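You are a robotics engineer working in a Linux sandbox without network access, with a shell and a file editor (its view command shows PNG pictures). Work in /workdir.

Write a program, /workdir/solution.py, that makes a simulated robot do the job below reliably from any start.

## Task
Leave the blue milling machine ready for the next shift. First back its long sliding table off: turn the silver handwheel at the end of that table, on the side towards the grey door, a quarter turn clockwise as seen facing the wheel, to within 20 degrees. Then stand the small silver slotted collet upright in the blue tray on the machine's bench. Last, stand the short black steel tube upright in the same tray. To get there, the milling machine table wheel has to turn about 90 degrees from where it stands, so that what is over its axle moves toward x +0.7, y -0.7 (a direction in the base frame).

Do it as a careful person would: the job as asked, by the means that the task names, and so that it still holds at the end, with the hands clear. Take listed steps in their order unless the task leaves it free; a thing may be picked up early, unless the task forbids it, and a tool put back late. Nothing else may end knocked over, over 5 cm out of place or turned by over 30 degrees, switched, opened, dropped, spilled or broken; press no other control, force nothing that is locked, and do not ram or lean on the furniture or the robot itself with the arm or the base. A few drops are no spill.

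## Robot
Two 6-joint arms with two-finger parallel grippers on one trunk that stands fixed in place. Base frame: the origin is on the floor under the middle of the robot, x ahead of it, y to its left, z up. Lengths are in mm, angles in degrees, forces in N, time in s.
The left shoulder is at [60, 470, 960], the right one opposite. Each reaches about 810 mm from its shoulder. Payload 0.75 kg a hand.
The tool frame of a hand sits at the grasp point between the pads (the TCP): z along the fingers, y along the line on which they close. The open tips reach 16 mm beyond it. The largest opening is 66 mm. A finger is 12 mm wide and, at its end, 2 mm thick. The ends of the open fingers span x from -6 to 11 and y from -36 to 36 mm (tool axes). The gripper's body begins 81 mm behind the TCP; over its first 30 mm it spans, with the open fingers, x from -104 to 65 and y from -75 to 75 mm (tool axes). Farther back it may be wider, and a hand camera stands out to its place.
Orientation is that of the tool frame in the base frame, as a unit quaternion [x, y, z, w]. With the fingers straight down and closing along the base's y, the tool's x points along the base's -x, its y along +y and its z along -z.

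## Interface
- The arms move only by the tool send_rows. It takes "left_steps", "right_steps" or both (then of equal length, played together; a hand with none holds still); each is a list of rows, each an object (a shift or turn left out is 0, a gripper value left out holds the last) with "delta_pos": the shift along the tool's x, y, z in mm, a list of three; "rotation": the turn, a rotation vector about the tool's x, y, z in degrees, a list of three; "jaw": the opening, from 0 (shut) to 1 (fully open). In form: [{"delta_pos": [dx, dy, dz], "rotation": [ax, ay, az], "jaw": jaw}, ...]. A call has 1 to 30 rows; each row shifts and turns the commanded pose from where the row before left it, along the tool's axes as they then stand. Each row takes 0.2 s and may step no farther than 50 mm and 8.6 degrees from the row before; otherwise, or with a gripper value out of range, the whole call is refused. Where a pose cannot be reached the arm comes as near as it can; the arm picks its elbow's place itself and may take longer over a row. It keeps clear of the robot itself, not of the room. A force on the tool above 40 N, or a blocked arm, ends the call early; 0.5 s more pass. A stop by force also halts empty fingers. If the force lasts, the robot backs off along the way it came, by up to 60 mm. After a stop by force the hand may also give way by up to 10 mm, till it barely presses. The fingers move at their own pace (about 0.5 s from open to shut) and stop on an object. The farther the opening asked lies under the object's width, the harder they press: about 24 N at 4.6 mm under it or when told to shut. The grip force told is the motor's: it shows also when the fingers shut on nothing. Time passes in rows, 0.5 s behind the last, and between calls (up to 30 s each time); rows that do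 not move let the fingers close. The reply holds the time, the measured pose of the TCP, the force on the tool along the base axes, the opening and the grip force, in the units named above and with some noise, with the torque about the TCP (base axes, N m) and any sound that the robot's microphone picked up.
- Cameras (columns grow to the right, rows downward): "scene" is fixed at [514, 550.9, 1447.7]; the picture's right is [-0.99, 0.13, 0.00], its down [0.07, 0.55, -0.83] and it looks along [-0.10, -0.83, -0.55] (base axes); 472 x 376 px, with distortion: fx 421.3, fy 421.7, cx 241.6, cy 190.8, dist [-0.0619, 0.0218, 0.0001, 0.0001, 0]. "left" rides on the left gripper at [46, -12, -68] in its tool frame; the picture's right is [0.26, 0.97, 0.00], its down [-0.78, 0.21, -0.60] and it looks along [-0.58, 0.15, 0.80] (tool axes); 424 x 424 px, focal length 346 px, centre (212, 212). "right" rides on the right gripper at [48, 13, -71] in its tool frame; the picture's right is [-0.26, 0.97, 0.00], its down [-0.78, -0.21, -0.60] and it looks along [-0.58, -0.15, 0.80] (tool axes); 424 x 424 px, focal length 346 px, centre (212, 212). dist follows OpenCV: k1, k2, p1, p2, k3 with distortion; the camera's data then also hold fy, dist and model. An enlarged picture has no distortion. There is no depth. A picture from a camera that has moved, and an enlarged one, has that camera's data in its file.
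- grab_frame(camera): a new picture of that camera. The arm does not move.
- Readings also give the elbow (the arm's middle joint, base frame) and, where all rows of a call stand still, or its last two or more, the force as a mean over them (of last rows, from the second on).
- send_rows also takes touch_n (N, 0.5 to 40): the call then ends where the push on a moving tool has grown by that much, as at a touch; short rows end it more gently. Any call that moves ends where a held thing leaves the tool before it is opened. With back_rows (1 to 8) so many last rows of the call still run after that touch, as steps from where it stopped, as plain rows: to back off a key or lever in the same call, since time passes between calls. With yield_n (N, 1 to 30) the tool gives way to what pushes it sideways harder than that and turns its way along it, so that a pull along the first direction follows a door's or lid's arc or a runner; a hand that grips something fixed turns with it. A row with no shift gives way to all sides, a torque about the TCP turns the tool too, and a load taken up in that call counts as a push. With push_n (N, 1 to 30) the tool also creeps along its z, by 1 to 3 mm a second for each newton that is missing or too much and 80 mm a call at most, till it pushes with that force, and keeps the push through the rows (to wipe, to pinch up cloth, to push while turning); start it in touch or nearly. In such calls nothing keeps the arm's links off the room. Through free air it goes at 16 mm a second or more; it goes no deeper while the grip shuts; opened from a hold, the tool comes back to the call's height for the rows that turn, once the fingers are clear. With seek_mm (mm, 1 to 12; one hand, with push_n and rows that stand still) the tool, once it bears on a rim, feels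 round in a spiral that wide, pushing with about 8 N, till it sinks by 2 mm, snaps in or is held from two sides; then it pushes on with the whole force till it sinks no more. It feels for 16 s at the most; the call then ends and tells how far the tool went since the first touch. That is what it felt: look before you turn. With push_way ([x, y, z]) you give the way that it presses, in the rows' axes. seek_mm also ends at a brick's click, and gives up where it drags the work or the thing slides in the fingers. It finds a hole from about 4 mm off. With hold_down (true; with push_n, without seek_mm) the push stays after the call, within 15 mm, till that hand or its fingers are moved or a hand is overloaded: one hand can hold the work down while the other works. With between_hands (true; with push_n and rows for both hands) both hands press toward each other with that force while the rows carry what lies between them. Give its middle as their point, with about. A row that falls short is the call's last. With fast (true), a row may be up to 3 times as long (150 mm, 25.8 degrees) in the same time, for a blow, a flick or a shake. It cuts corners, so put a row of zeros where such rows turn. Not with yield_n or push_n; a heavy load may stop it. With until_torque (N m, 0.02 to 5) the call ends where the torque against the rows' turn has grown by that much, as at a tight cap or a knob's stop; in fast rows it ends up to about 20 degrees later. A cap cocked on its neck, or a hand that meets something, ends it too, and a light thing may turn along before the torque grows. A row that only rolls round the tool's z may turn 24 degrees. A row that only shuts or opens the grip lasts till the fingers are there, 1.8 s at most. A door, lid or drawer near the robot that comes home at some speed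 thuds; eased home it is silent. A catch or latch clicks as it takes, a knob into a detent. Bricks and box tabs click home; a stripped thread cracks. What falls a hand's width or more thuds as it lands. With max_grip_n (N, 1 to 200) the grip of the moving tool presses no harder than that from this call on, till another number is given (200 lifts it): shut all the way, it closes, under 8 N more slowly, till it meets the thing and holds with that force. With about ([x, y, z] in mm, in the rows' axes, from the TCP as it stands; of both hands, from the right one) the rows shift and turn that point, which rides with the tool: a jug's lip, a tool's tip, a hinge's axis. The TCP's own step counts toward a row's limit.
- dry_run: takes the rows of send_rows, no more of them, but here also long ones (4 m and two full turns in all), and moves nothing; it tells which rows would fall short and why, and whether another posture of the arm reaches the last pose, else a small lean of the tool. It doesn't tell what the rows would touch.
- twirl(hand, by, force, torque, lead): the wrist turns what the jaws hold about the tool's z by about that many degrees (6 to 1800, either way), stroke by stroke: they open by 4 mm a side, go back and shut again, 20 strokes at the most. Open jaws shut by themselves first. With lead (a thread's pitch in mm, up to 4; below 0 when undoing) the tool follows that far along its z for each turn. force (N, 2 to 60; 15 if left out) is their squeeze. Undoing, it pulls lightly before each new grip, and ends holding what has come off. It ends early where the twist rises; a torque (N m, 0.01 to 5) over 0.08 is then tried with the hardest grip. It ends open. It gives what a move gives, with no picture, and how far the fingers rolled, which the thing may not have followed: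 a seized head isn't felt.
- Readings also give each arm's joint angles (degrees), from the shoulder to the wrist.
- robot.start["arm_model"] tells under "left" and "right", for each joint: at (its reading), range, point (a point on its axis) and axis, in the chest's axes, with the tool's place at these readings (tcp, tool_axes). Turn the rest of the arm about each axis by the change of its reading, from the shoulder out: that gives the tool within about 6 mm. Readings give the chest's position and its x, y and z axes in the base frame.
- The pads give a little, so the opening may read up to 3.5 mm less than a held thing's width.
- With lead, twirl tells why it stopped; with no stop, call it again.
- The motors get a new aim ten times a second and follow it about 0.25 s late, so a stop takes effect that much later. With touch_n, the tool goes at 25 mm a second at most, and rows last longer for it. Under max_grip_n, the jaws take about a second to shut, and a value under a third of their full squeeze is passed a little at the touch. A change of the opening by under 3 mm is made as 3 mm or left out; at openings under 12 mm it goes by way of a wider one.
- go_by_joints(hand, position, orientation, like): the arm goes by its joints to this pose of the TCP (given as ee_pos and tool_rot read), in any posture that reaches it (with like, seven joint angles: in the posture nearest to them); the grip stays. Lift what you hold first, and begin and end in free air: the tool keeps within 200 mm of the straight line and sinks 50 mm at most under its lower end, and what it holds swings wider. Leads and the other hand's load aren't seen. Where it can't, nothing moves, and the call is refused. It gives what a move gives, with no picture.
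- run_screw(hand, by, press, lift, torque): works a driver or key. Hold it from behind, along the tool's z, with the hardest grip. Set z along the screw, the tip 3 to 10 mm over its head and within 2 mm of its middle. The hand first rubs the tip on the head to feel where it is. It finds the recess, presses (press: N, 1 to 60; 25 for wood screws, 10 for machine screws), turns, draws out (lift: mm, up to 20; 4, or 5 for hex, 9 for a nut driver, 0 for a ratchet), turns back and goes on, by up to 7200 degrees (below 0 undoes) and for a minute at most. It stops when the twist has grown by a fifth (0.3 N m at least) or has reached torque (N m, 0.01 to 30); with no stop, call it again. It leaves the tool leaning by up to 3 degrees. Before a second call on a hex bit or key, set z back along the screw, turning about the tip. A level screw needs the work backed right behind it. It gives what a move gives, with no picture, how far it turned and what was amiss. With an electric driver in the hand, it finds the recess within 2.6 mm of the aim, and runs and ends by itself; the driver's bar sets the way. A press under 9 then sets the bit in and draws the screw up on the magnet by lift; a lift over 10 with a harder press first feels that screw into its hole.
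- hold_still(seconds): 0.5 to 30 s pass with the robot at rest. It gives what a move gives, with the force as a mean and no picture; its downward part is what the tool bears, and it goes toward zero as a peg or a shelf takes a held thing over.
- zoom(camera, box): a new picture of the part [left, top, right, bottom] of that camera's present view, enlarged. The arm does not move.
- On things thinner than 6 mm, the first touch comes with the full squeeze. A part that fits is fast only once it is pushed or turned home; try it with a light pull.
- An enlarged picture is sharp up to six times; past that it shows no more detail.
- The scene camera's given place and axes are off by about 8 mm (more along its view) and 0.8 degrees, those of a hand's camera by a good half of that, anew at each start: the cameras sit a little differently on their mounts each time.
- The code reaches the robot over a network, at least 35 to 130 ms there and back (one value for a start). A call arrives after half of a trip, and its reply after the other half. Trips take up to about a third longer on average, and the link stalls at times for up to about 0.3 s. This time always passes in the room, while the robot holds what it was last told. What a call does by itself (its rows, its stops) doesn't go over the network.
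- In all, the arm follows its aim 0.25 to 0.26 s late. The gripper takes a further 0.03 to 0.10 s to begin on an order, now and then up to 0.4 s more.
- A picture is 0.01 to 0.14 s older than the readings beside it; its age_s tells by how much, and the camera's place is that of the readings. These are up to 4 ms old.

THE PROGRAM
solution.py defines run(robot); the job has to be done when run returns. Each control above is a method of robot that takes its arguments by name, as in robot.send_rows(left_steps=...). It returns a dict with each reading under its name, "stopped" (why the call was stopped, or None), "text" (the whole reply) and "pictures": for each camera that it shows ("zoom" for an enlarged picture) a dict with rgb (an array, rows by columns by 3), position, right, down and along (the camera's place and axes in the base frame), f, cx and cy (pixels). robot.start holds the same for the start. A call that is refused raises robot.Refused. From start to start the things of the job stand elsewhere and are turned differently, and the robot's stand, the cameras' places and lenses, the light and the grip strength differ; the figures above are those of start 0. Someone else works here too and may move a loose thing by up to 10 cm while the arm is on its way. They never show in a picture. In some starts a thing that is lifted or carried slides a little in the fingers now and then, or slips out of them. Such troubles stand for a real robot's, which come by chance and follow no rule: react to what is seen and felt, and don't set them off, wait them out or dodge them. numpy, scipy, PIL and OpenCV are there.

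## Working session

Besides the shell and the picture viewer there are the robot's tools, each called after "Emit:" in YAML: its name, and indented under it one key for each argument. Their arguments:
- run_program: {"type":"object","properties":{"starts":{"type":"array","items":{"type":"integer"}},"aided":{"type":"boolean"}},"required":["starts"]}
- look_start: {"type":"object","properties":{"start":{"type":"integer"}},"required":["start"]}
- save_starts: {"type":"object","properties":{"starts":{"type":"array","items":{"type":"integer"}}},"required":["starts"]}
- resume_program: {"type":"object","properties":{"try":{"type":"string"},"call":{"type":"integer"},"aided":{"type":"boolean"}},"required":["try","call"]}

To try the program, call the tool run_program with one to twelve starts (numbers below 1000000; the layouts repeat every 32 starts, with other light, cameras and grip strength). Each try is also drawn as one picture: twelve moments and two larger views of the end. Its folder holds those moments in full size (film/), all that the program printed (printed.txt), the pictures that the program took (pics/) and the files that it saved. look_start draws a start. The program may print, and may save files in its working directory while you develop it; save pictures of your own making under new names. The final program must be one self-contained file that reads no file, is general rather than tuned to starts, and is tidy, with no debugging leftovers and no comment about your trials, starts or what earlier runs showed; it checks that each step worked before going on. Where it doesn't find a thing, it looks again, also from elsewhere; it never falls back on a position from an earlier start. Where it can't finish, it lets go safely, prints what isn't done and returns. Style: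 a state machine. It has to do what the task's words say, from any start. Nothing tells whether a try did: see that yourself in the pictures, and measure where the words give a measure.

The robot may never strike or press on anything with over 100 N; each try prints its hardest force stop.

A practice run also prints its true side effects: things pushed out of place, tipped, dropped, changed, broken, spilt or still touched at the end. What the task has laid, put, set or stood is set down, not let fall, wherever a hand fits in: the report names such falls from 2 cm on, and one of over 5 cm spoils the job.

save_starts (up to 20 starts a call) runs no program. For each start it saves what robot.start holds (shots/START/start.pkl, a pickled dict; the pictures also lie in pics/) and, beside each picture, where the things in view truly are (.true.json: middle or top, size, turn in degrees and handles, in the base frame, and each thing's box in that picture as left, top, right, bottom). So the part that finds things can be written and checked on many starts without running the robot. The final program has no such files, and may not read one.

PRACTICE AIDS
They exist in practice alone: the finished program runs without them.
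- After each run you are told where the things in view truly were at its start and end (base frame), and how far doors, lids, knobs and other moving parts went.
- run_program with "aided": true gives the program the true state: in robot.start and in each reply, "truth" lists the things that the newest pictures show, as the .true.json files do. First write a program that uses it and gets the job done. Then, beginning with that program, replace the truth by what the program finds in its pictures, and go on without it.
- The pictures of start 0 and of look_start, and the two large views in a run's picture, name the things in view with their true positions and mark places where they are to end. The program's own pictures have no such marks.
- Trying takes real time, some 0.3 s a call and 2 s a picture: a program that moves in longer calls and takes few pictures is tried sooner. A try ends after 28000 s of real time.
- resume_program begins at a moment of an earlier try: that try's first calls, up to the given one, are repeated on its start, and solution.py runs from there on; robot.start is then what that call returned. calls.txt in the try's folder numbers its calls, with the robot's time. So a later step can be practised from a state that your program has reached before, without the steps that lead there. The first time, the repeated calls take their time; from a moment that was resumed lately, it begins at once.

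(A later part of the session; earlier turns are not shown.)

```bash
cd /workdir/dev; ls; cat build.sh; wc -l p*.py; cat p8_job.py
```

```text
build.sh
bundle.py
dbg.py
e1.py
e2.py
e3.py
e4.py
e5.py
exp_common.py
kin.py
log.py
old
p1_geom.py
p2_vision.py
p3_models.py
p4_find.py
p5_arm.py
p6_room.py
p7_plan.py
p8_job.py
t1.py
t10.py
t11.py
t12.py
t13.py
t14.py
t15.py
t2.py
t3.py
t4.py
t5.py
t6.py
t7.py
t8.py
t9.py
#!/bin/sh
cd /workdir/dev; cat p1_geom.py p2_vision.py p3_models.py p4_find.py p5_arm.py p6_room.py p7_plan.py p8_job.py "$@" > ../solution.py; python -m pyflakes ../solution.py 2>/dev/null || python -m py_compile ../solution.py
  134 p1_geom.py
  210 p2_vision.py
  139 p3_models.py
  144 p4_find.py
  241 p5_arm.py
  174 p6_room.py
  165 p7_plan.py
  503 p8_job.py
 1710 total


# ---------------------------------------------------------------- the job, as a state machine

WHEEL_TURN = -90.0                      # clockwise as seen facing the wheel
WHEEL_TOLERANCE, LONGEST_STROKE = 7.0, 54.0
CRANK_SQUEEZE = 12.0
THINGS = (COLLET, TUBE)                 # in the order in which they go into the tray
STEPS = ("turn the wheel", "stand the collet in the tray", "stand the tube in the tray", "see that both stand")
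AHEAD = np.array(list(itertools.product(range(400, 851, 90), range(-500, 201, 100), (850, 1050))), float)
MILL_SEEN, SEEN, FOUND = 0.33, 0.4, 0.52    # least scores: of the mill, of what is expected, of what is searched for
MOST_SETBACKS = 8                       # for one step of the job

State = enum.Enum("State", "PARK FIND_MILL READ_WHEEL GRIP_CRANK TURN_CRANK SURVEY PLAN APPROACH GRASP CARRY SET_DOWN "
                           "RELEASE CHECK FINAL_CHECK RECOVER PUT_ASIDE PUT_DOWN WITHDRAW REPORT DONE")
WAY_OUT = {State.PUT_ASIDE: State.PUT_DOWN, State.PUT_DOWN: State.REPORT, State.WITHDRAW: State.REPORT}


class Job:
    """Each state is the method of its name and returns the next state.

    A Setback leads to RECOVER, and after too many of them to PUT_ASIDE, which begins the way out.
    """

    def __init__(self, robot):
        self.robot = robot
        self.arms = [Arm(robot, "right"), Arm(robot, "left")]
        self.room = Room(self.arms)
        self.overview = View(robot.start["pictures"]["scene"])
        self.step = 0                   # how many of the STEPS are done
        self.setbacks = Counter()
        self.in_doubt = False           # whether what is in the tray has to be looked at again
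        self.crank_start = self.stroke_end = self.move = self.load = self.target = None

    def run(self):
        state = State.PARK
        while state is not State.DONE:
            try:
                state = getattr(self, state.name.lower())()
            except (Setback, self.robot.Refused) as trouble:
                print("%s: %s" % (state.name, trouble))
                self.setbacks[self.step] += 1
                state = WAY_OUT.get(state, State.RECOVER if self.tries <= MOST_SETBACKS else State.PUT_ASIDE)

    @property
    def tries(self):
        return self.setbacks[self.step]

    @property
    def thing(self):
        return THINGS[self.step - 1]

    # ---- moving

    def use(self, arm):
        if arm is not self.arm:
            self.rest(self.arm)
            self.arm = arm

    def travel(self, arm, goal):
        for _ in range(4):
            if gap(arm.tool, goal) < 8 and np.linalg.norm(turn_of(goal[:3, :3].T @ arm.tool[:3, :3])) < 3:
                return
            if self.room.mill is None:
                path = arm.swing(arm.posture, arm.joints(goal)[0])
            else:
                path = self.room.route(arm, goal, self.load if arm is self.arm else None)
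            if path is None:
                raise Setback("there is no clear way for the %s arm" % arm.side)
            stopped = arm.play(path)
            self.check_hold()
            if not stopped:
                return
            if arm.posture[2] > 45:
                break
        raise Setback("the %s arm was stopped on its way" % arm.side)

    def settle(self, goal, tolerance):
        """Goes straight to the goal and corrects until the tool is there."""
        for _ in range(4):
            if gap(self.arm.tool, goal) < tolerance:
                return
            self.arm.glide(goal)
            self.check_hold()
        if gap(self.arm.tool, goal) > tolerance + 6:
            raise Setback("the %s hand stays %.0f mm from its aim" % (self.arm.side, gap(self.arm.tool, goal)))

    def lower(self, tool, deepest):
        """Goes down from the tool pose until the hand stays behind its aim because the load is borne."""
        for depth in np.arange(1, deepest, 4):
            goal = raised(tool, -depth)
            stopped = self.arm.glide(goal, 4, learn=False)
            self.check_hold()
            if not stopped and depth > 1 and self.arm.tool[2, 3] - goal[2, 3] > 5:
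                return
        raise Setback("the %s does not come to rest" % self.load.thing.name)

    def let_go(self, opening):
        """Opens the fingers that far if they grip something, draws them back unless they are clear, and opens them."""
        arm, self.load = self.arm, None
        if arm.gripping:
            arm.relax()
            arm.set_jaws(opening)
        if self.room.clearance(arm, arm.posture[None], FULL_OPENING, travelling=True)[0] < MARGIN:
            self.settle(backed(arm.tool, 65), 10)
        if arm.opening < FULL_OPENING - 3:
            arm.set_jaws(FULL_OPENING)

    def rest(self, arm):
        """Draws the arm in to its shoulder, out of the scene camera's way."""
        work = AHEAD if self.room.mill is None else place(self.room.mill, [*bench_spots(60), HUB[:3, 3]])
        tools = [arm.drawn_in(azimuth, 0) for azimuth in (arm.first_azimuth, arm.first_azimuth / 2, 0)]
        hidden = [arm.body(arm.joints(tool)).hides(work, self.overview.camera[:3, 3]).mean() for tool in tools]
        self.travel(arm, tools[np.argmin(np.round(hidden, 1))])

    def check_hold(self):
        if self.load and not self.arm.gripping:
            thing, self.load = self.load.thing, None
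            self.room.things[thing] = standing(thing, np.r_[self.arm.tool[:2, 3], BENCH_Z])
            raise Setback("the %s has left the fingers" % thing.name)

    # ---- looking

    def scene_view(self, point=None):
        """The scene camera's view, enlarged round the point if one is given."""
        if point is None:
            picture = self.robot.grab_frame(camera="scene")["pictures"]["scene"]
        else:
            size, seen_at = self.overview.size, place(inverse(self.room.scene_error), point)
            half = size / size[1] * min(110 * self.overview.scale(seen_at), size[1] / 4)
            middle = np.clip(self.overview.pixels(seen_at), half, size - half)
            box = [int(round(edge)) for edge in (*(middle - half), *(middle + half))]
            picture = self.robot.zoom(camera="scene", box=box)["pictures"]["zoom"]
        arms = [(np.eye(4), [arm.body() for arm in self.arms])]
        return View(picture, self.room.scene_error @ given_camera(picture), arms)

    def hand_view(self):
        return self.arm.view(self.arm.picture())

    def vantage(self, arm, point, distance, side, leave_out=()):
        """Where to look at the point from; after each setback it is another place."""
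        elsewhere = turn(UP * 110 * self.tries) @ [0.4 * (self.tries > 0), 0, 0]
        return choose_vantage(self.room, arm, point, distance, unit(side) + elsewhere, self.load, leave_out)

    def go_to_see(self, point, distance, side, leave_out=()):
        vantage = self.vantage(self.arm, point, distance, side, leave_out)
        if not np.isfinite(vantage.cost):
            raise Setback("the %s hand cannot get a view of that place" % self.arm.side)
        self.travel(self.arm, vantage.tool)

    def adopt(self, view, fit, frame):
        """Learns where the hand is, and shifts the whole room, from the fit of something expected in the frame."""
        self.arm.adopt(fit.camera)
        view.move_to(fit.camera)
        self.room.shift(pose((fit.pose - frame)[:3, 3]))

    def sight_wheel(self, reach, span):
        """Finds the wheel again, and its crank within `span` degrees of where it was."""
        room, view = self.room, self.hand_view()
        last = room.crank or 0.0
        fit = find_wheel(view, room.mill, last + np.arange(-span, span + 1, 5), reach)
        if fit.score < SEEN:
            raise Setback("the wheel is not where it was")
        room.crank = last + (crank_angle(room.mill, fit.pose) - last + 180) % 360 - 180
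        self.adopt(view, fit, room.mill @ HUB)

    def sight_thing(self, view, thing, reach):
        frame = self.room.things[thing]
        fallen = 4 * (abs(frame[2, 2]) < 0.9)
        fit = track(view.behind(self.room.screens([thing])), thing.edges, spun(thing, frame), reach,
                    (reach / 4, reach / 4, 0, fallen, fallen, 6), HAND_CAMERA_SD)
        if fit.score < SEEN:
            raise Setback("the %s is not where it was" % thing.name)
        self.adopt(view, fit, frame)
        self.room.things[thing] = fit.pose

    def sight_tray(self, view, reach):
        """The fit of the tray in the hand's view; only a good one is taken over."""
        fit = track(view.behind(self.room.screens(["tray"])), tray_edges, [self.room.tray], reach,
                    (reach / 4, reach / 4, 0, 0, 0, 0), HAND_CAMERA_SD, 0.12)
        if fit.score >= SEEN:
            self.adopt(view, fit, self.room.tray)
        return fit

    def sight_load(self, view):
        """Measures how the thing sits in the fingers, between which it may have swung."""
        thing, tool = self.load.thing, self.arm.tool
        frames = spun(thing, tool @ self.load.grip)
        fit = track(view.behind([]), thing.edges, frames, 10, (4, 4, 4, 6, 6, 6))
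        if fit.score < FOUND:
            frames = [nudged(frame, spin=tool[:3, 1] * swing) for frame in frames for swing in range(-72, 73, 12)]
            fit = best_fit([fit, track(view, thing.edges, frames, 18, (8, 8, 8, 6, 6, 6))])
        if fit.score < SEEN:
            raise Setback("the %s is not to be seen in the fingers" % thing.name)
        self.load = Load(thing, inverse(tool) @ fit.pose)
        self.room.things[thing] = fit.pose

    def sight_load_from_afar(self):
        """Learns where the hand is from where the scene camera sees its load, if it does."""
        arm, thing, frame = self.arm, self.load.thing, self.arm.tool @ self.load.grip
        view = self.scene_view(frame[:3, 3]).behind(self.room.screens([thing]))
        fit = track(view, thing.edges, spun(thing, frame), 14, (5, 5, 3, 2, 2, 6))
        if fit.score >= FOUND:
            arm.adopt(pose((fit.pose - frame)[:3, 3]) @ arm.tool @ arm.mount)

    def bench_views(self, missing, guesses):
        """Views of the bench for as long as they are asked for: from the scene camera, then from the hand.

        They go first to the best guesses for what is still missing, and to where it was last.
        """
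        def points():
            for what in list(missing):
                for frame in (guesses[what].pose, self.room.things.get(what)):
                    if what in missing and frame is not None:
                        yield frame[:3, 3]
            yield from place(self.room.mill, bench_spots(150))

        yield self.scene_view()
        yield from map(self.scene_view, points())
        for point in points():
            if np.isfinite(self.vantage(self.arm, point, 270, UP, missing).cost):
                self.go_to_see(point, 270, UP, missing)
                yield self.hand_view()

    # ---- states: getting ready

    def park(self):
        for arm in self.arms:
            arm.view(self.robot.start["pictures"][arm.side])
            self.rest(arm)
            arm.view(arm.picture())
        return State.FIND_MILL

    def find_mill(self):
        """Looks for the mill with the scene camera; after a setback also with a hand, each time another way."""
        room, view, shoulders = self.room, self.scene_view(), [arm.shoulder for arm in self.arms]
        fit = find_mill(view, shoulders, SCENE_CAMERA_SD)
        if fit.score >= MILL_SEEN:
            room.scene_error = fit.camera @ inverse(view.camera) @ room.scene_error
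        elif self.tries:
            self.use(self.arms[self.tries // 5])
            self.travel(self.arm, self.arm.drawn_in(self.arm.azimuth(AHEAD.mean(0)) + 20 * (self.tries % 3 - 1), 35))
            fit = find_mill(self.hand_view(), shoulders, HAND_CAMERA_SD)
        if fit.score < MILL_SEEN:
            raise Setback("the milling machine is not to be seen")
        room.mill = fit.pose
        return State.READ_WHEEL

    # ---- states: the wheel

    def read_wheel(self):
        """Reads the crank's angle, which counts only if it agrees with where the crank was left."""
        room, expected = self.room, self.room.crank
        hub, front = place(room.mill, HUB[:3, 3] - [0, 30, 0]), room.mill[:3, :3] @ [-0.4, -1, 0.4]
        self.use(min(self.arms, key=lambda arm: self.vantage(arm, hub, 230, front).cost))
        self.go_to_see(hub, 230, front)
        self.sight_wheel(45, 180)
        if expected is not None and abs(room.crank - expected) > 15:
            raise Setback("the crank is not where it was")
        left = WHEEL_TURN if self.crank_start is None else self.crank_start + WHEEL_TURN - room.crank
        if abs(left) < WHEEL_TOLERANCE + self.tries:
            self.step += 1
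            return State.SURVEY
        self.stroke_end = room.crank + left / np.ceil(abs(left) / LONGEST_STROKE)
        return State.GRIP_CRANK

    def grip_crank(self):
        room, expected = self.room, self.room.crank
        arm, hold = plan_stroke(room, self.arms, self.stroke_end)
        self.use(arm)
        self.travel(arm, backed(hold, 60))
        self.sight_wheel(35, 60)
        if abs(room.crank - expected) > 15:
            raise Setback("the crank is not where it was")
        if self.crank_start is None:
            self.crank_start = (room.crank + expected) / 2
        hold = plan_stroke(room, [arm], self.stroke_end)[1]
        self.travel(arm, backed(hold, 60))
        self.settle(backed(hold, 25), 6)
        offset = hold[:3, 3] - crank_point(room, room.crank)
        self.sight_wheel(10, 5)
        self.settle(pose(crank_point(room, room.crank) + offset, hold[:3, :3]), 3)
        arm.set_jaws(0, CRANK_SQUEEZE)
        if not CRANK_RADIUS < arm.opening < 2.5 * CRANK_RADIUS:
            raise Setback("the fingers missed the crank")
        return State.TURN_CRANK

    def turn_crank(self):
        """Takes the crank round in short moves, leaning on it the more the farther it has trailed."""
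        room, arm = self.room, self.arm
        angles = np.linspace(room.crank, self.stroke_end, int(abs(self.stroke_end - room.crank) / 1.5) + 2)
        whole = crank_paths(room, arm, arm.posture[None], angles)[:, 0]
        pads = carried(arm.forward(whole)[0] @ arm.error, [PAD])[:, 0]
        done, push, brace = 0, 6.0, 0.1
        for _ in range(14):
            ahead = min(done + 8, len(angles) - 1)
            path = crank_paths(room, arm, arm.posture[None], np.linspace(angles[done], angles[ahead], 4))[1:, 0]
            if min(whole[:, 2].min(), path[:, 2].min()) < 1:
                raise Setback("the hand cannot follow the crank from this grip")
            way = unit(crank_point(room, angles[ahead]) - crank_point(room, angles[done]))
            stopped = arm.play(path - [0, 0, brace, 0, 0, 0], push * arm.leaning(path[-1], way), learn=False)
            done = np.argmin(np.linalg.norm(pads - place(arm.tool, PAD), axis=1))
            room.crank = angles[done]
            if done >= len(angles) - 3 or not arm.gripping:
                break
            if stopped:
                brace += 0.25
            else:
                push = np.clip(push + 0.7 * (ahead - done) * np.linalg.norm(pads[1] - pads[0]), 0, 35)
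        self.let_go(FULL_OPENING)
        if done < len(angles) / 2:
            raise Setback("the wheel did not follow the hand")
        return State.READ_WHEEL

    # ---- states: the loose things

    def survey(self):
        """Finds the tray, the things that are still to be moved and, when in doubt, those already in the tray."""
        room = self.room
        missing = ["tray", *([] if self.load else THINGS if self.in_doubt else THINGS[self.step - 1:])]
        guesses = dict.fromkeys(missing, NO_FIT)
        if not self.load:
            self.rest(self.arm)
        for view in self.bench_views(missing, guesses):
            for what in list(missing):
                view.behind(room.screens(missing))
                if what == "tray":
                    fit = find_tray(view, room.mill)
                else:
                    fit = find_thing(view, what, place(room.mill, bench_spots(70)), FOUND)
                guesses[what] = best_fit([guesses[what], fit])
                if fit.score >= FOUND:
                    room.put(what, fit.pose, view.camera[:3, 3])
                    missing.remove(what)
            if not missing:
                break
        if "tray" in missing:
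            raise Setback("the tray is not to be found")
        if self.load:
            return State.CARRY
        for k, thing in enumerate(THINGS):
            if thing not in missing and not room.stands_in_tray(thing):
                self.step = min(self.step, k + 1)
        self.in_doubt = bool(missing)
        if self.step > len(THINGS) and not missing:
            self.step += 1
            return State.WITHDRAW
        if self.step > len(THINGS) or self.thing in missing:
            raise Setback("the %s is not to be found" % missing[-1].name)
        return State.PLAN

    def plan(self):
        room, thing = self.room, self.thing
        self.move = plan_move(room, thing, *tray_targets(room, thing)) \
            or plan_move(room, thing, *bench_targets(room, thing))
        if self.move is None:
            raise Setback("no arm can take the %s" % thing.name)
        self.use(self.move.arm)
        return State.APPROACH

    def pick_pose(self):
        return aligned(self.move.pick, self.move.grip, self.room.things[self.thing])

    def approach(self):
        thing, middle = self.thing, self.room.things[self.thing][:3, 3]
        self.go_to_see(middle, 200, unit(place(self.move.pick, self.arm.mount[:3, 3]) - middle) + UP, [thing])
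        self.sight_thing(self.hand_view(), thing, 22 + 3 * self.tries)
        pick = choose_pick(self.room, self.arm, thing, self.move.grip)
        if not np.isfinite(pick.cost):
            raise Setback("the %s cannot be taken as planned" % thing.name)
        self.move = self.move._replace(pick=pick.tool)
        return State.GRASP

    def grasp(self):
        thing, arm = self.thing, self.arm
        self.travel(arm, backed(self.pick_pose(), 70))
        arm.set_jaws(approach_opening(thing))
        self.sight_thing(self.hand_view(), thing, 18)
        for back, tolerance in ((32, 3), (0, 2)):
            self.settle(backed(self.pick_pose(), back), tolerance)
            self.sight_thing(self.hand_view(), thing, 8)
        self.settle(self.pick_pose(), 2.5)
        grip = inverse(arm.tool) @ self.room.things[thing]
        arm.set_jaws(0)
        if not -6 < arm.opening - 2 * thing.radius < 4:
            raise Setback("the fingers missed the middle of the %s" % thing.name)
        self.load = Load(thing, nudged(grip, (0, -grip[1, 3], 0)))
        self.settle(raised(arm.tool, 45), 10)
        return State.CARRY

    def carry(self):
        room, thing = self.room, self.thing
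        self.sight_load(self.hand_view())
        for targets in (tray_targets, bench_targets):
            choice = choose_place(room, self.arm, self.load, *targets(room, thing))
            if np.isfinite(choice.cost):
                self.move = self.move._replace(place=choice.tool)
                self.target = inverse(room.mill) @ choice.tool @ self.load.grip
                self.travel(self.arm, raised(choice.tool, 55))
                return State.SET_DOWN
        raise Setback("the %s cannot be set down from this grip" % thing.name)

    def place_pose(self):
        return aligned(self.move.place, self.load.grip, self.room.mill @ self.target)

    def set_down(self):
        room, grip = self.room, self.load.grip
        view = self.scene_view().behind(room.screens(["tray", self.thing]))
        from_afar = track(view, tray_edges, [room.tray], 5, (3, 3, 1, 0, 0, 2), least_share=0.25)
        if from_afar is not NO_FIT and (from_afar.score < SEEN or gap(from_afar.pose, room.tray) > 6):
            raise Setback("the tray is not where it was")
        for height, reach in ((28, 18), (8, 9), (0, 6)):
            view = self.hand_view()
            self.sight_load(view)
            if gap(grip, self.load.grip) > 5 or angle_between(grip[:3, 2], self.load.grip[:3, 2]) > 9:
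                raise Setback("the %s has slid in the fingers" % self.thing.name)
            from_near = self.sight_tray(view, reach)
            if from_near.score < SEEN and from_near.share > 0.25 and from_afar is NO_FIT:
                raise Setback("the tray is not where it was")
            if from_near.score < SEEN and height:
                self.sight_load_from_afar()
            if height:
                self.settle(raised(self.place_pose(), height), 2.5)
        self.lower(self.place_pose(), 26)
        return State.RELEASE

    def release(self):
        room, thing, view = self.room, self.thing, self.hand_view()
        self.sight_load(view)
        self.sight_tray(view, 6)
        frame, target = self.arm.tool @ self.load.grip, room.mill @ self.target
        if frame[2, 3] - target[2, 3] > 17 or angle_between(frame[:3, 2], target[:3, 2]) > 13:
            raise Setback("the %s does not rest on its foot" % thing.name)
        room.things[thing] = pose((*frame[:2, 3], target[2, 3]), target[:3, :3])
        self.step += 1
        self.let_go(release_opening(thing))
        return State.CHECK

    def check(self):
        """Sees whether the thing just let go of stands in the tray."""
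        view, thing = self.hand_view(), THINGS[self.step - 2]
        self.sight_tray(view, 14)
        self.sight_thing(view, thing, 14)
        if not self.room.stands_in_tray(thing):
            self.step -= 1
        return State.SURVEY if self.step <= len(THINGS) else State.FINAL_CHECK

    def final_check(self):
        for thing in THINGS:
            self.go_to_see(self.room.things[thing][:3, 3], 230, UP, [thing])
            view = self.hand_view()
            self.sight_tray(view, 22)
            self.sight_thing(view, thing, 14)
            if not self.room.stands_in_tray(thing):
                raise Setback("the %s does not stand in the tray" % thing.name)
        self.step += 1
        return State.WITHDRAW

    # ---- states: trouble, and the way out

    def recover(self):
        arm = self.arm
        arm.forget_lag()
        if self.room.mill is None:
            return State.FIND_MILL
        self.in_doubt = True
        if self.load:
            self.settle(raised(arm.tool, max(BENCH_Z + 85 - arm.tool[2, 3], 0)), 10)
        elif arm.opening < FULL_OPENING - 3:
            self.let_go(arm.opening + 16)
        return State.SURVEY if self.step else State.READ_WHEEL

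    def put_aside(self):
        """Takes a load that is still held to a free place on the bench."""
        if self.load:
            choice = choose_place(self.room, self.arm, self.load, *bench_targets(self.room, self.load.thing))
            if np.isfinite(choice.cost):
                self.travel(self.arm, raised(choice.tool, 25))
        return State.PUT_DOWN

    def put_down(self):
        if self.load:
            self.lower(self.arm.tool, self.arm.tool[2, 3] - BENCH_Z + 15)
        return State.WITHDRAW

    def withdraw(self):
        if self.arm.opening < FULL_OPENING - 3:
            self.let_go(self.arm.opening + 16)
        self.rest(self.arm)
        return State.REPORT

    def report(self):
        if self.step < len(STEPS):
            print("Not done: %s." % "; ".join(STEPS[self.step:]))
        else:
            print("Done: the wheel is turned by %.0f degrees, and the collet and the tube stand in the tray."
                  % (self.crank_start - self.room.crank))
        return State.DONE


def run(robot):
    Job(robot).run()
```

Emit:
run_program:
  starts: [9,30,22,6]
  aided: true

```text
start 9: the program ran to its end; ended at 230 s after 129 calls; force stops 2, the hardest at 40 N; side effects: none; picture: runs/015_start9/film.png
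truly, at the start (base frame, mm): milling machine table wheel middle [807.0, -152.0, 1046.0], turned to -0.0 degrees (shut -7200.0, open 7200.0); collet middle [379.0, -128.0, 867.0], turned 77.0 degrees; out tray top [611.0, -129.0, 855.0], turned 18.0 degrees; steel spacer middle [373.0, -17.0, 880.0], turned 88.0 degrees; dispatch tray middle [611.0, -129.0, 871.0], turned 18.0 degrees
truly, at the end (base frame, mm): milling machine table wheel middle [806.0, -152.0, 1052.0], turned to 88.6 degrees (shut -7200.0, open 7200.0); collet middle [592.0, -136.0, 872.0], turned 159.0 degrees; out tray top [612.0, -129.0, 855.0], turned 18.0 degrees; steel spacer middle [640.0, -118.0, 885.0], turned 31.0 degrees
truly, parts that move: milling machine table wheel turns from -7200 (shut) to 7200 (open) degrees: -0 at the start, -0 to 88.6 on the way, 88.6 at the end; milling machine table slides from -60 (shut) to 60 (open) mm: -0 at the start, -0 to 0.7 on the way, 0.7 at the end; mill drawer unit chucks drawer slides from 0 (shut) to 257 (open) mm: 0 at the start, 0 to 0 on the way, 0 at the end; mill drawer unit parallels drawer slides from 0 (shut) to 257 (open) mm: 0 at the start, 0 to 0 on the way, 0 at the end; milling machine saddle slides from -20 (shut) to 40 (open) mm: -0 at the start, -0 to -0 on the way, -0 at the end
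  stop: 38.2 stopped in row 4 (right hand): the force on the tool passed its limit  [ 26.  27.  29. -58.  28. -31.]
  stop: 40.0 stopped in row 4 (right hand): the force on the tool passed its limit  [ 27.  27.  28. -59.  30. -30.]
  stop: 117.0 stopped in row 5 (right hand): the held thing left the tool; the comma [ 46.  57.  71. -16.  55.  37.]
CARRY: the collet has left the fingers
Done: the wheel is turned by 88 degrees, and the collet and the tube stand in the tray.
end: setbacks 1 cpu 46 {'tube': array([ 638., -120.,  884.]), 'collet': array([ 586., -134.,  872.])}

start 30: the program ran to its end; ended at 226 s after 122 calls; force stops 0; side effects: none; picture: runs/015_start30/film.png
truly, at the start (base frame, mm): milling machine table wheel middle [807.0, -152.0, 1046.0], turned to -0.0 degrees (shut -7200.0, open 7200.0); collet middle [343.0, -153.0, 867.0], turned 41.0 degrees; out tray top [659.0, -58.0, 854.0], turned -14.0 degrees; steel spacer middle [332.0, 19.0, 880.0], turned 1.0 degrees
truly, at the end (base frame, mm): milling machine table wheel middle [807.0, -153.0, 1053.0], turned to 94.4 degrees (shut -7200.0, open 7200.0); collet middle [667.0, -45.0, 871.0], turned 136.0 degrees; out tray top [659.0, -58.0, 854.0], turned -14.0 degrees; steel spacer middle [332.0, 19.0, 880.0], turned 1.0 degrees
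truly, parts that move: milling machine table wheel turns from -7200 (shut) to 7200 (open) degrees: -0 at the start, -0.2 to 94.8 on the way, 94.4 at the end; milling machine cross wheel turns from -2400 (shut) to 4800 (open) degrees: -0 at the start, -0.1 to -0 on the way, -0.1 at the end; milling machine table slides from -60 (shut) to 60 (open) mm: -0 at the start, -0 to 0.8 on the way, 0.8 at the end; mill drawer unit chucks drawer slides from 0 (shut) to 257 (open) mm: 0 at the start, 0 to 0 on the way, 0 at the end; mill drawer unit parallels drawer slides from 0 (shut) to 257 (open) mm: 0 at the start, 0 to 0 on the way, 0 at the end; milling machine vice jaw slides from -1 (shut) to 46 (open) mm: 0 at the start, 0 to 0 on the way, 0 at the end; milling machine vice screw turns from -90 (shut) to 4140 (open) degrees: 0 at the start, 0 to 0 on the way, 0 at the end; milling machine saddle slides from -20 (shut) to 40 (open) mm: -0 at the start, -0 to -0 on the way, -0 at the end
SET_DOWN: the collet has slid in the fingers
SET_DOWN: the collet has slid in the fingers
SET_DOWN: the collet has slid in the fingers
CARRY: the collet cannot be set down from this grip
CARRY: the collet cannot be set down from this grip
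CARRY: the collet cannot be set down from this grip
CARRY: the collet cannot be set down from this grip
CARRY: the collet cannot be set down from this grip
CARRY: the collet cannot be set down from this grip
Not done: stand the collet in the tray; stand the tube in the tray; see that both stand.
end: setbacks 9 cpu 64 {'tube': array([334.,  29., 880.]), 'collet': array([630., -40., 928.])}

start 22: the program ran to its end; ended at 261 s after 145 calls; force stops 0; side effects: none; picture: runs/015_start22/film.png
truly, at the start (base frame, mm): milling machine table wheel middle [747.0, -325.0, 1046.0], turned to -0.0 degrees (shut -7200.0, open 7200.0); collet middle [477.0, 115.0, 867.0], turned -94.0 degrees; out tray top [690.0, -191.0, 854.0], turned -73.0 degrees; steel spacer middle [636.0, -18.0, 880.0], turned -77.0 degrees
truly, at the end (base frame, mm): milling machine table wheel middle [745.0, -325.0, 1053.0], turned to 95.7 degrees (shut -7200.0, open 7200.0); collet middle [678.0, -165.0, 871.0], turned -127.0 degrees; out tray top [690.0, -190.0, 854.0], turned -73.0 degrees; steel spacer middle [696.0, -218.0, 884.0], turned -83.0 degrees
truly, parts that move: milling machine table wheel turns from -7200 (shut) to 7200 (open) degrees: -0 at the start, -0.4 to 95.7 on the way, 95.7 at the end; milling machine table slides from -60 (shut) to 60 (open) mm: -0 at the start, -0 to 0.8 on the way, 0.8 at the end; milling machine vice jaw slides from -1 (shut) to 46 (open) mm: -0 at the start, -0 to -0 on the way, -0 at the end; mill drawer unit chucks drawer slides from 0 (shut) to 257 (open) mm: 0 at the start, 0 to 0 on the way, 0 at the end; mill drawer unit parallels drawer slides from 0 (shut) to 257 (open) mm: 0 at the start, 0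 to 0 on the way, 0 at the end; milling machine saddle slides from -20 (shut) to 40 (open) mm: -0 at the start, -0 to -0 on the way, -0 at the end; milling machine cross wheel turns from -2400 (shut) to 4800 (open) degrees: -0 at the start, -0 to -0 on the way, -0 at the end
SET_DOWN: the collet has slid in the fingers
SET_DOWN: the collet has slid in the fingers
Done: the wheel is turned by 96 degrees, and the collet and the tube stand in the tray.
end: setbacks 2 cpu 48 {'collet': array([ 679., -172.,  872.]), 'tube': array([ 695., -227.,  884.])}

start 6: the program ran to its end; ended at 214 s after 116 calls; force stops 0; side effects: none; picture: runs/015_start6/film.png
truly, at the start (base frame, mm): milling machine table wheel middle [676.0, -395.0, 1046.0], turned to -0.0 degrees (shut -7200.0, open 7200.0); collet middle [443.0, 34.0, 867.0], turned 135.0 degrees; out tray top [513.0, -240.0, 855.0], turned 130.0 degrees; steel spacer middle [448.0, -21.0, 880.0], turned 140.0 degrees
truly, at the end (base frame, mm): milling machine table wheel middle [675.0, -395.0, 1053.0], turned to 90.0 degrees (shut -7200.0, open 7200.0); collet middle [540.0, -251.0, 872.0], turned 67.0 degrees; out tray top [514.0, -240.0, 855.0], turned 130.0 degrees; steel spacer middle [503.0, -216.0, 885.0], turned 105.0 degrees
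truly, parts that move: milling machine table wheel turns from -7200 (shut) to 7200 (open) degrees: -0 at the start, -0.6 to 90 on the way, 90 at the end; milling machine cross wheel turns from -2400 (shut) to 4800 (open) degrees: -0 at the start, -0 to -0 on the way, -0 at the end; milling machine table slides from -60 (shut) to 60 (open) mm: -0 at the start, -0 to 0.7 on the way, 0.7 at the end; milling machine vice jaw slides from -1 (shut) to 46 (open) mm: 0 at the start, 0 to 0 on the way, 0 at the end; mill drawer unit chucks drawer slides from 0 (shut) to 257 (open) mm: 0 at the start, 0 to 0 on the way, 0 at the end; mill drawer unit parallels drawer slides from 0 (shut) to 257 (open) mm: 0 at the start, 0 to 0 on the way, 0 at the end
Done: the wheel is turned by 92 degrees, and the collet and the tube stand in the tray.
end: setbacks 0 cpu 36 {'tube': array([ 503., -221.,  884.]), 'collet': array([ 543., -258.,  871.])}
```

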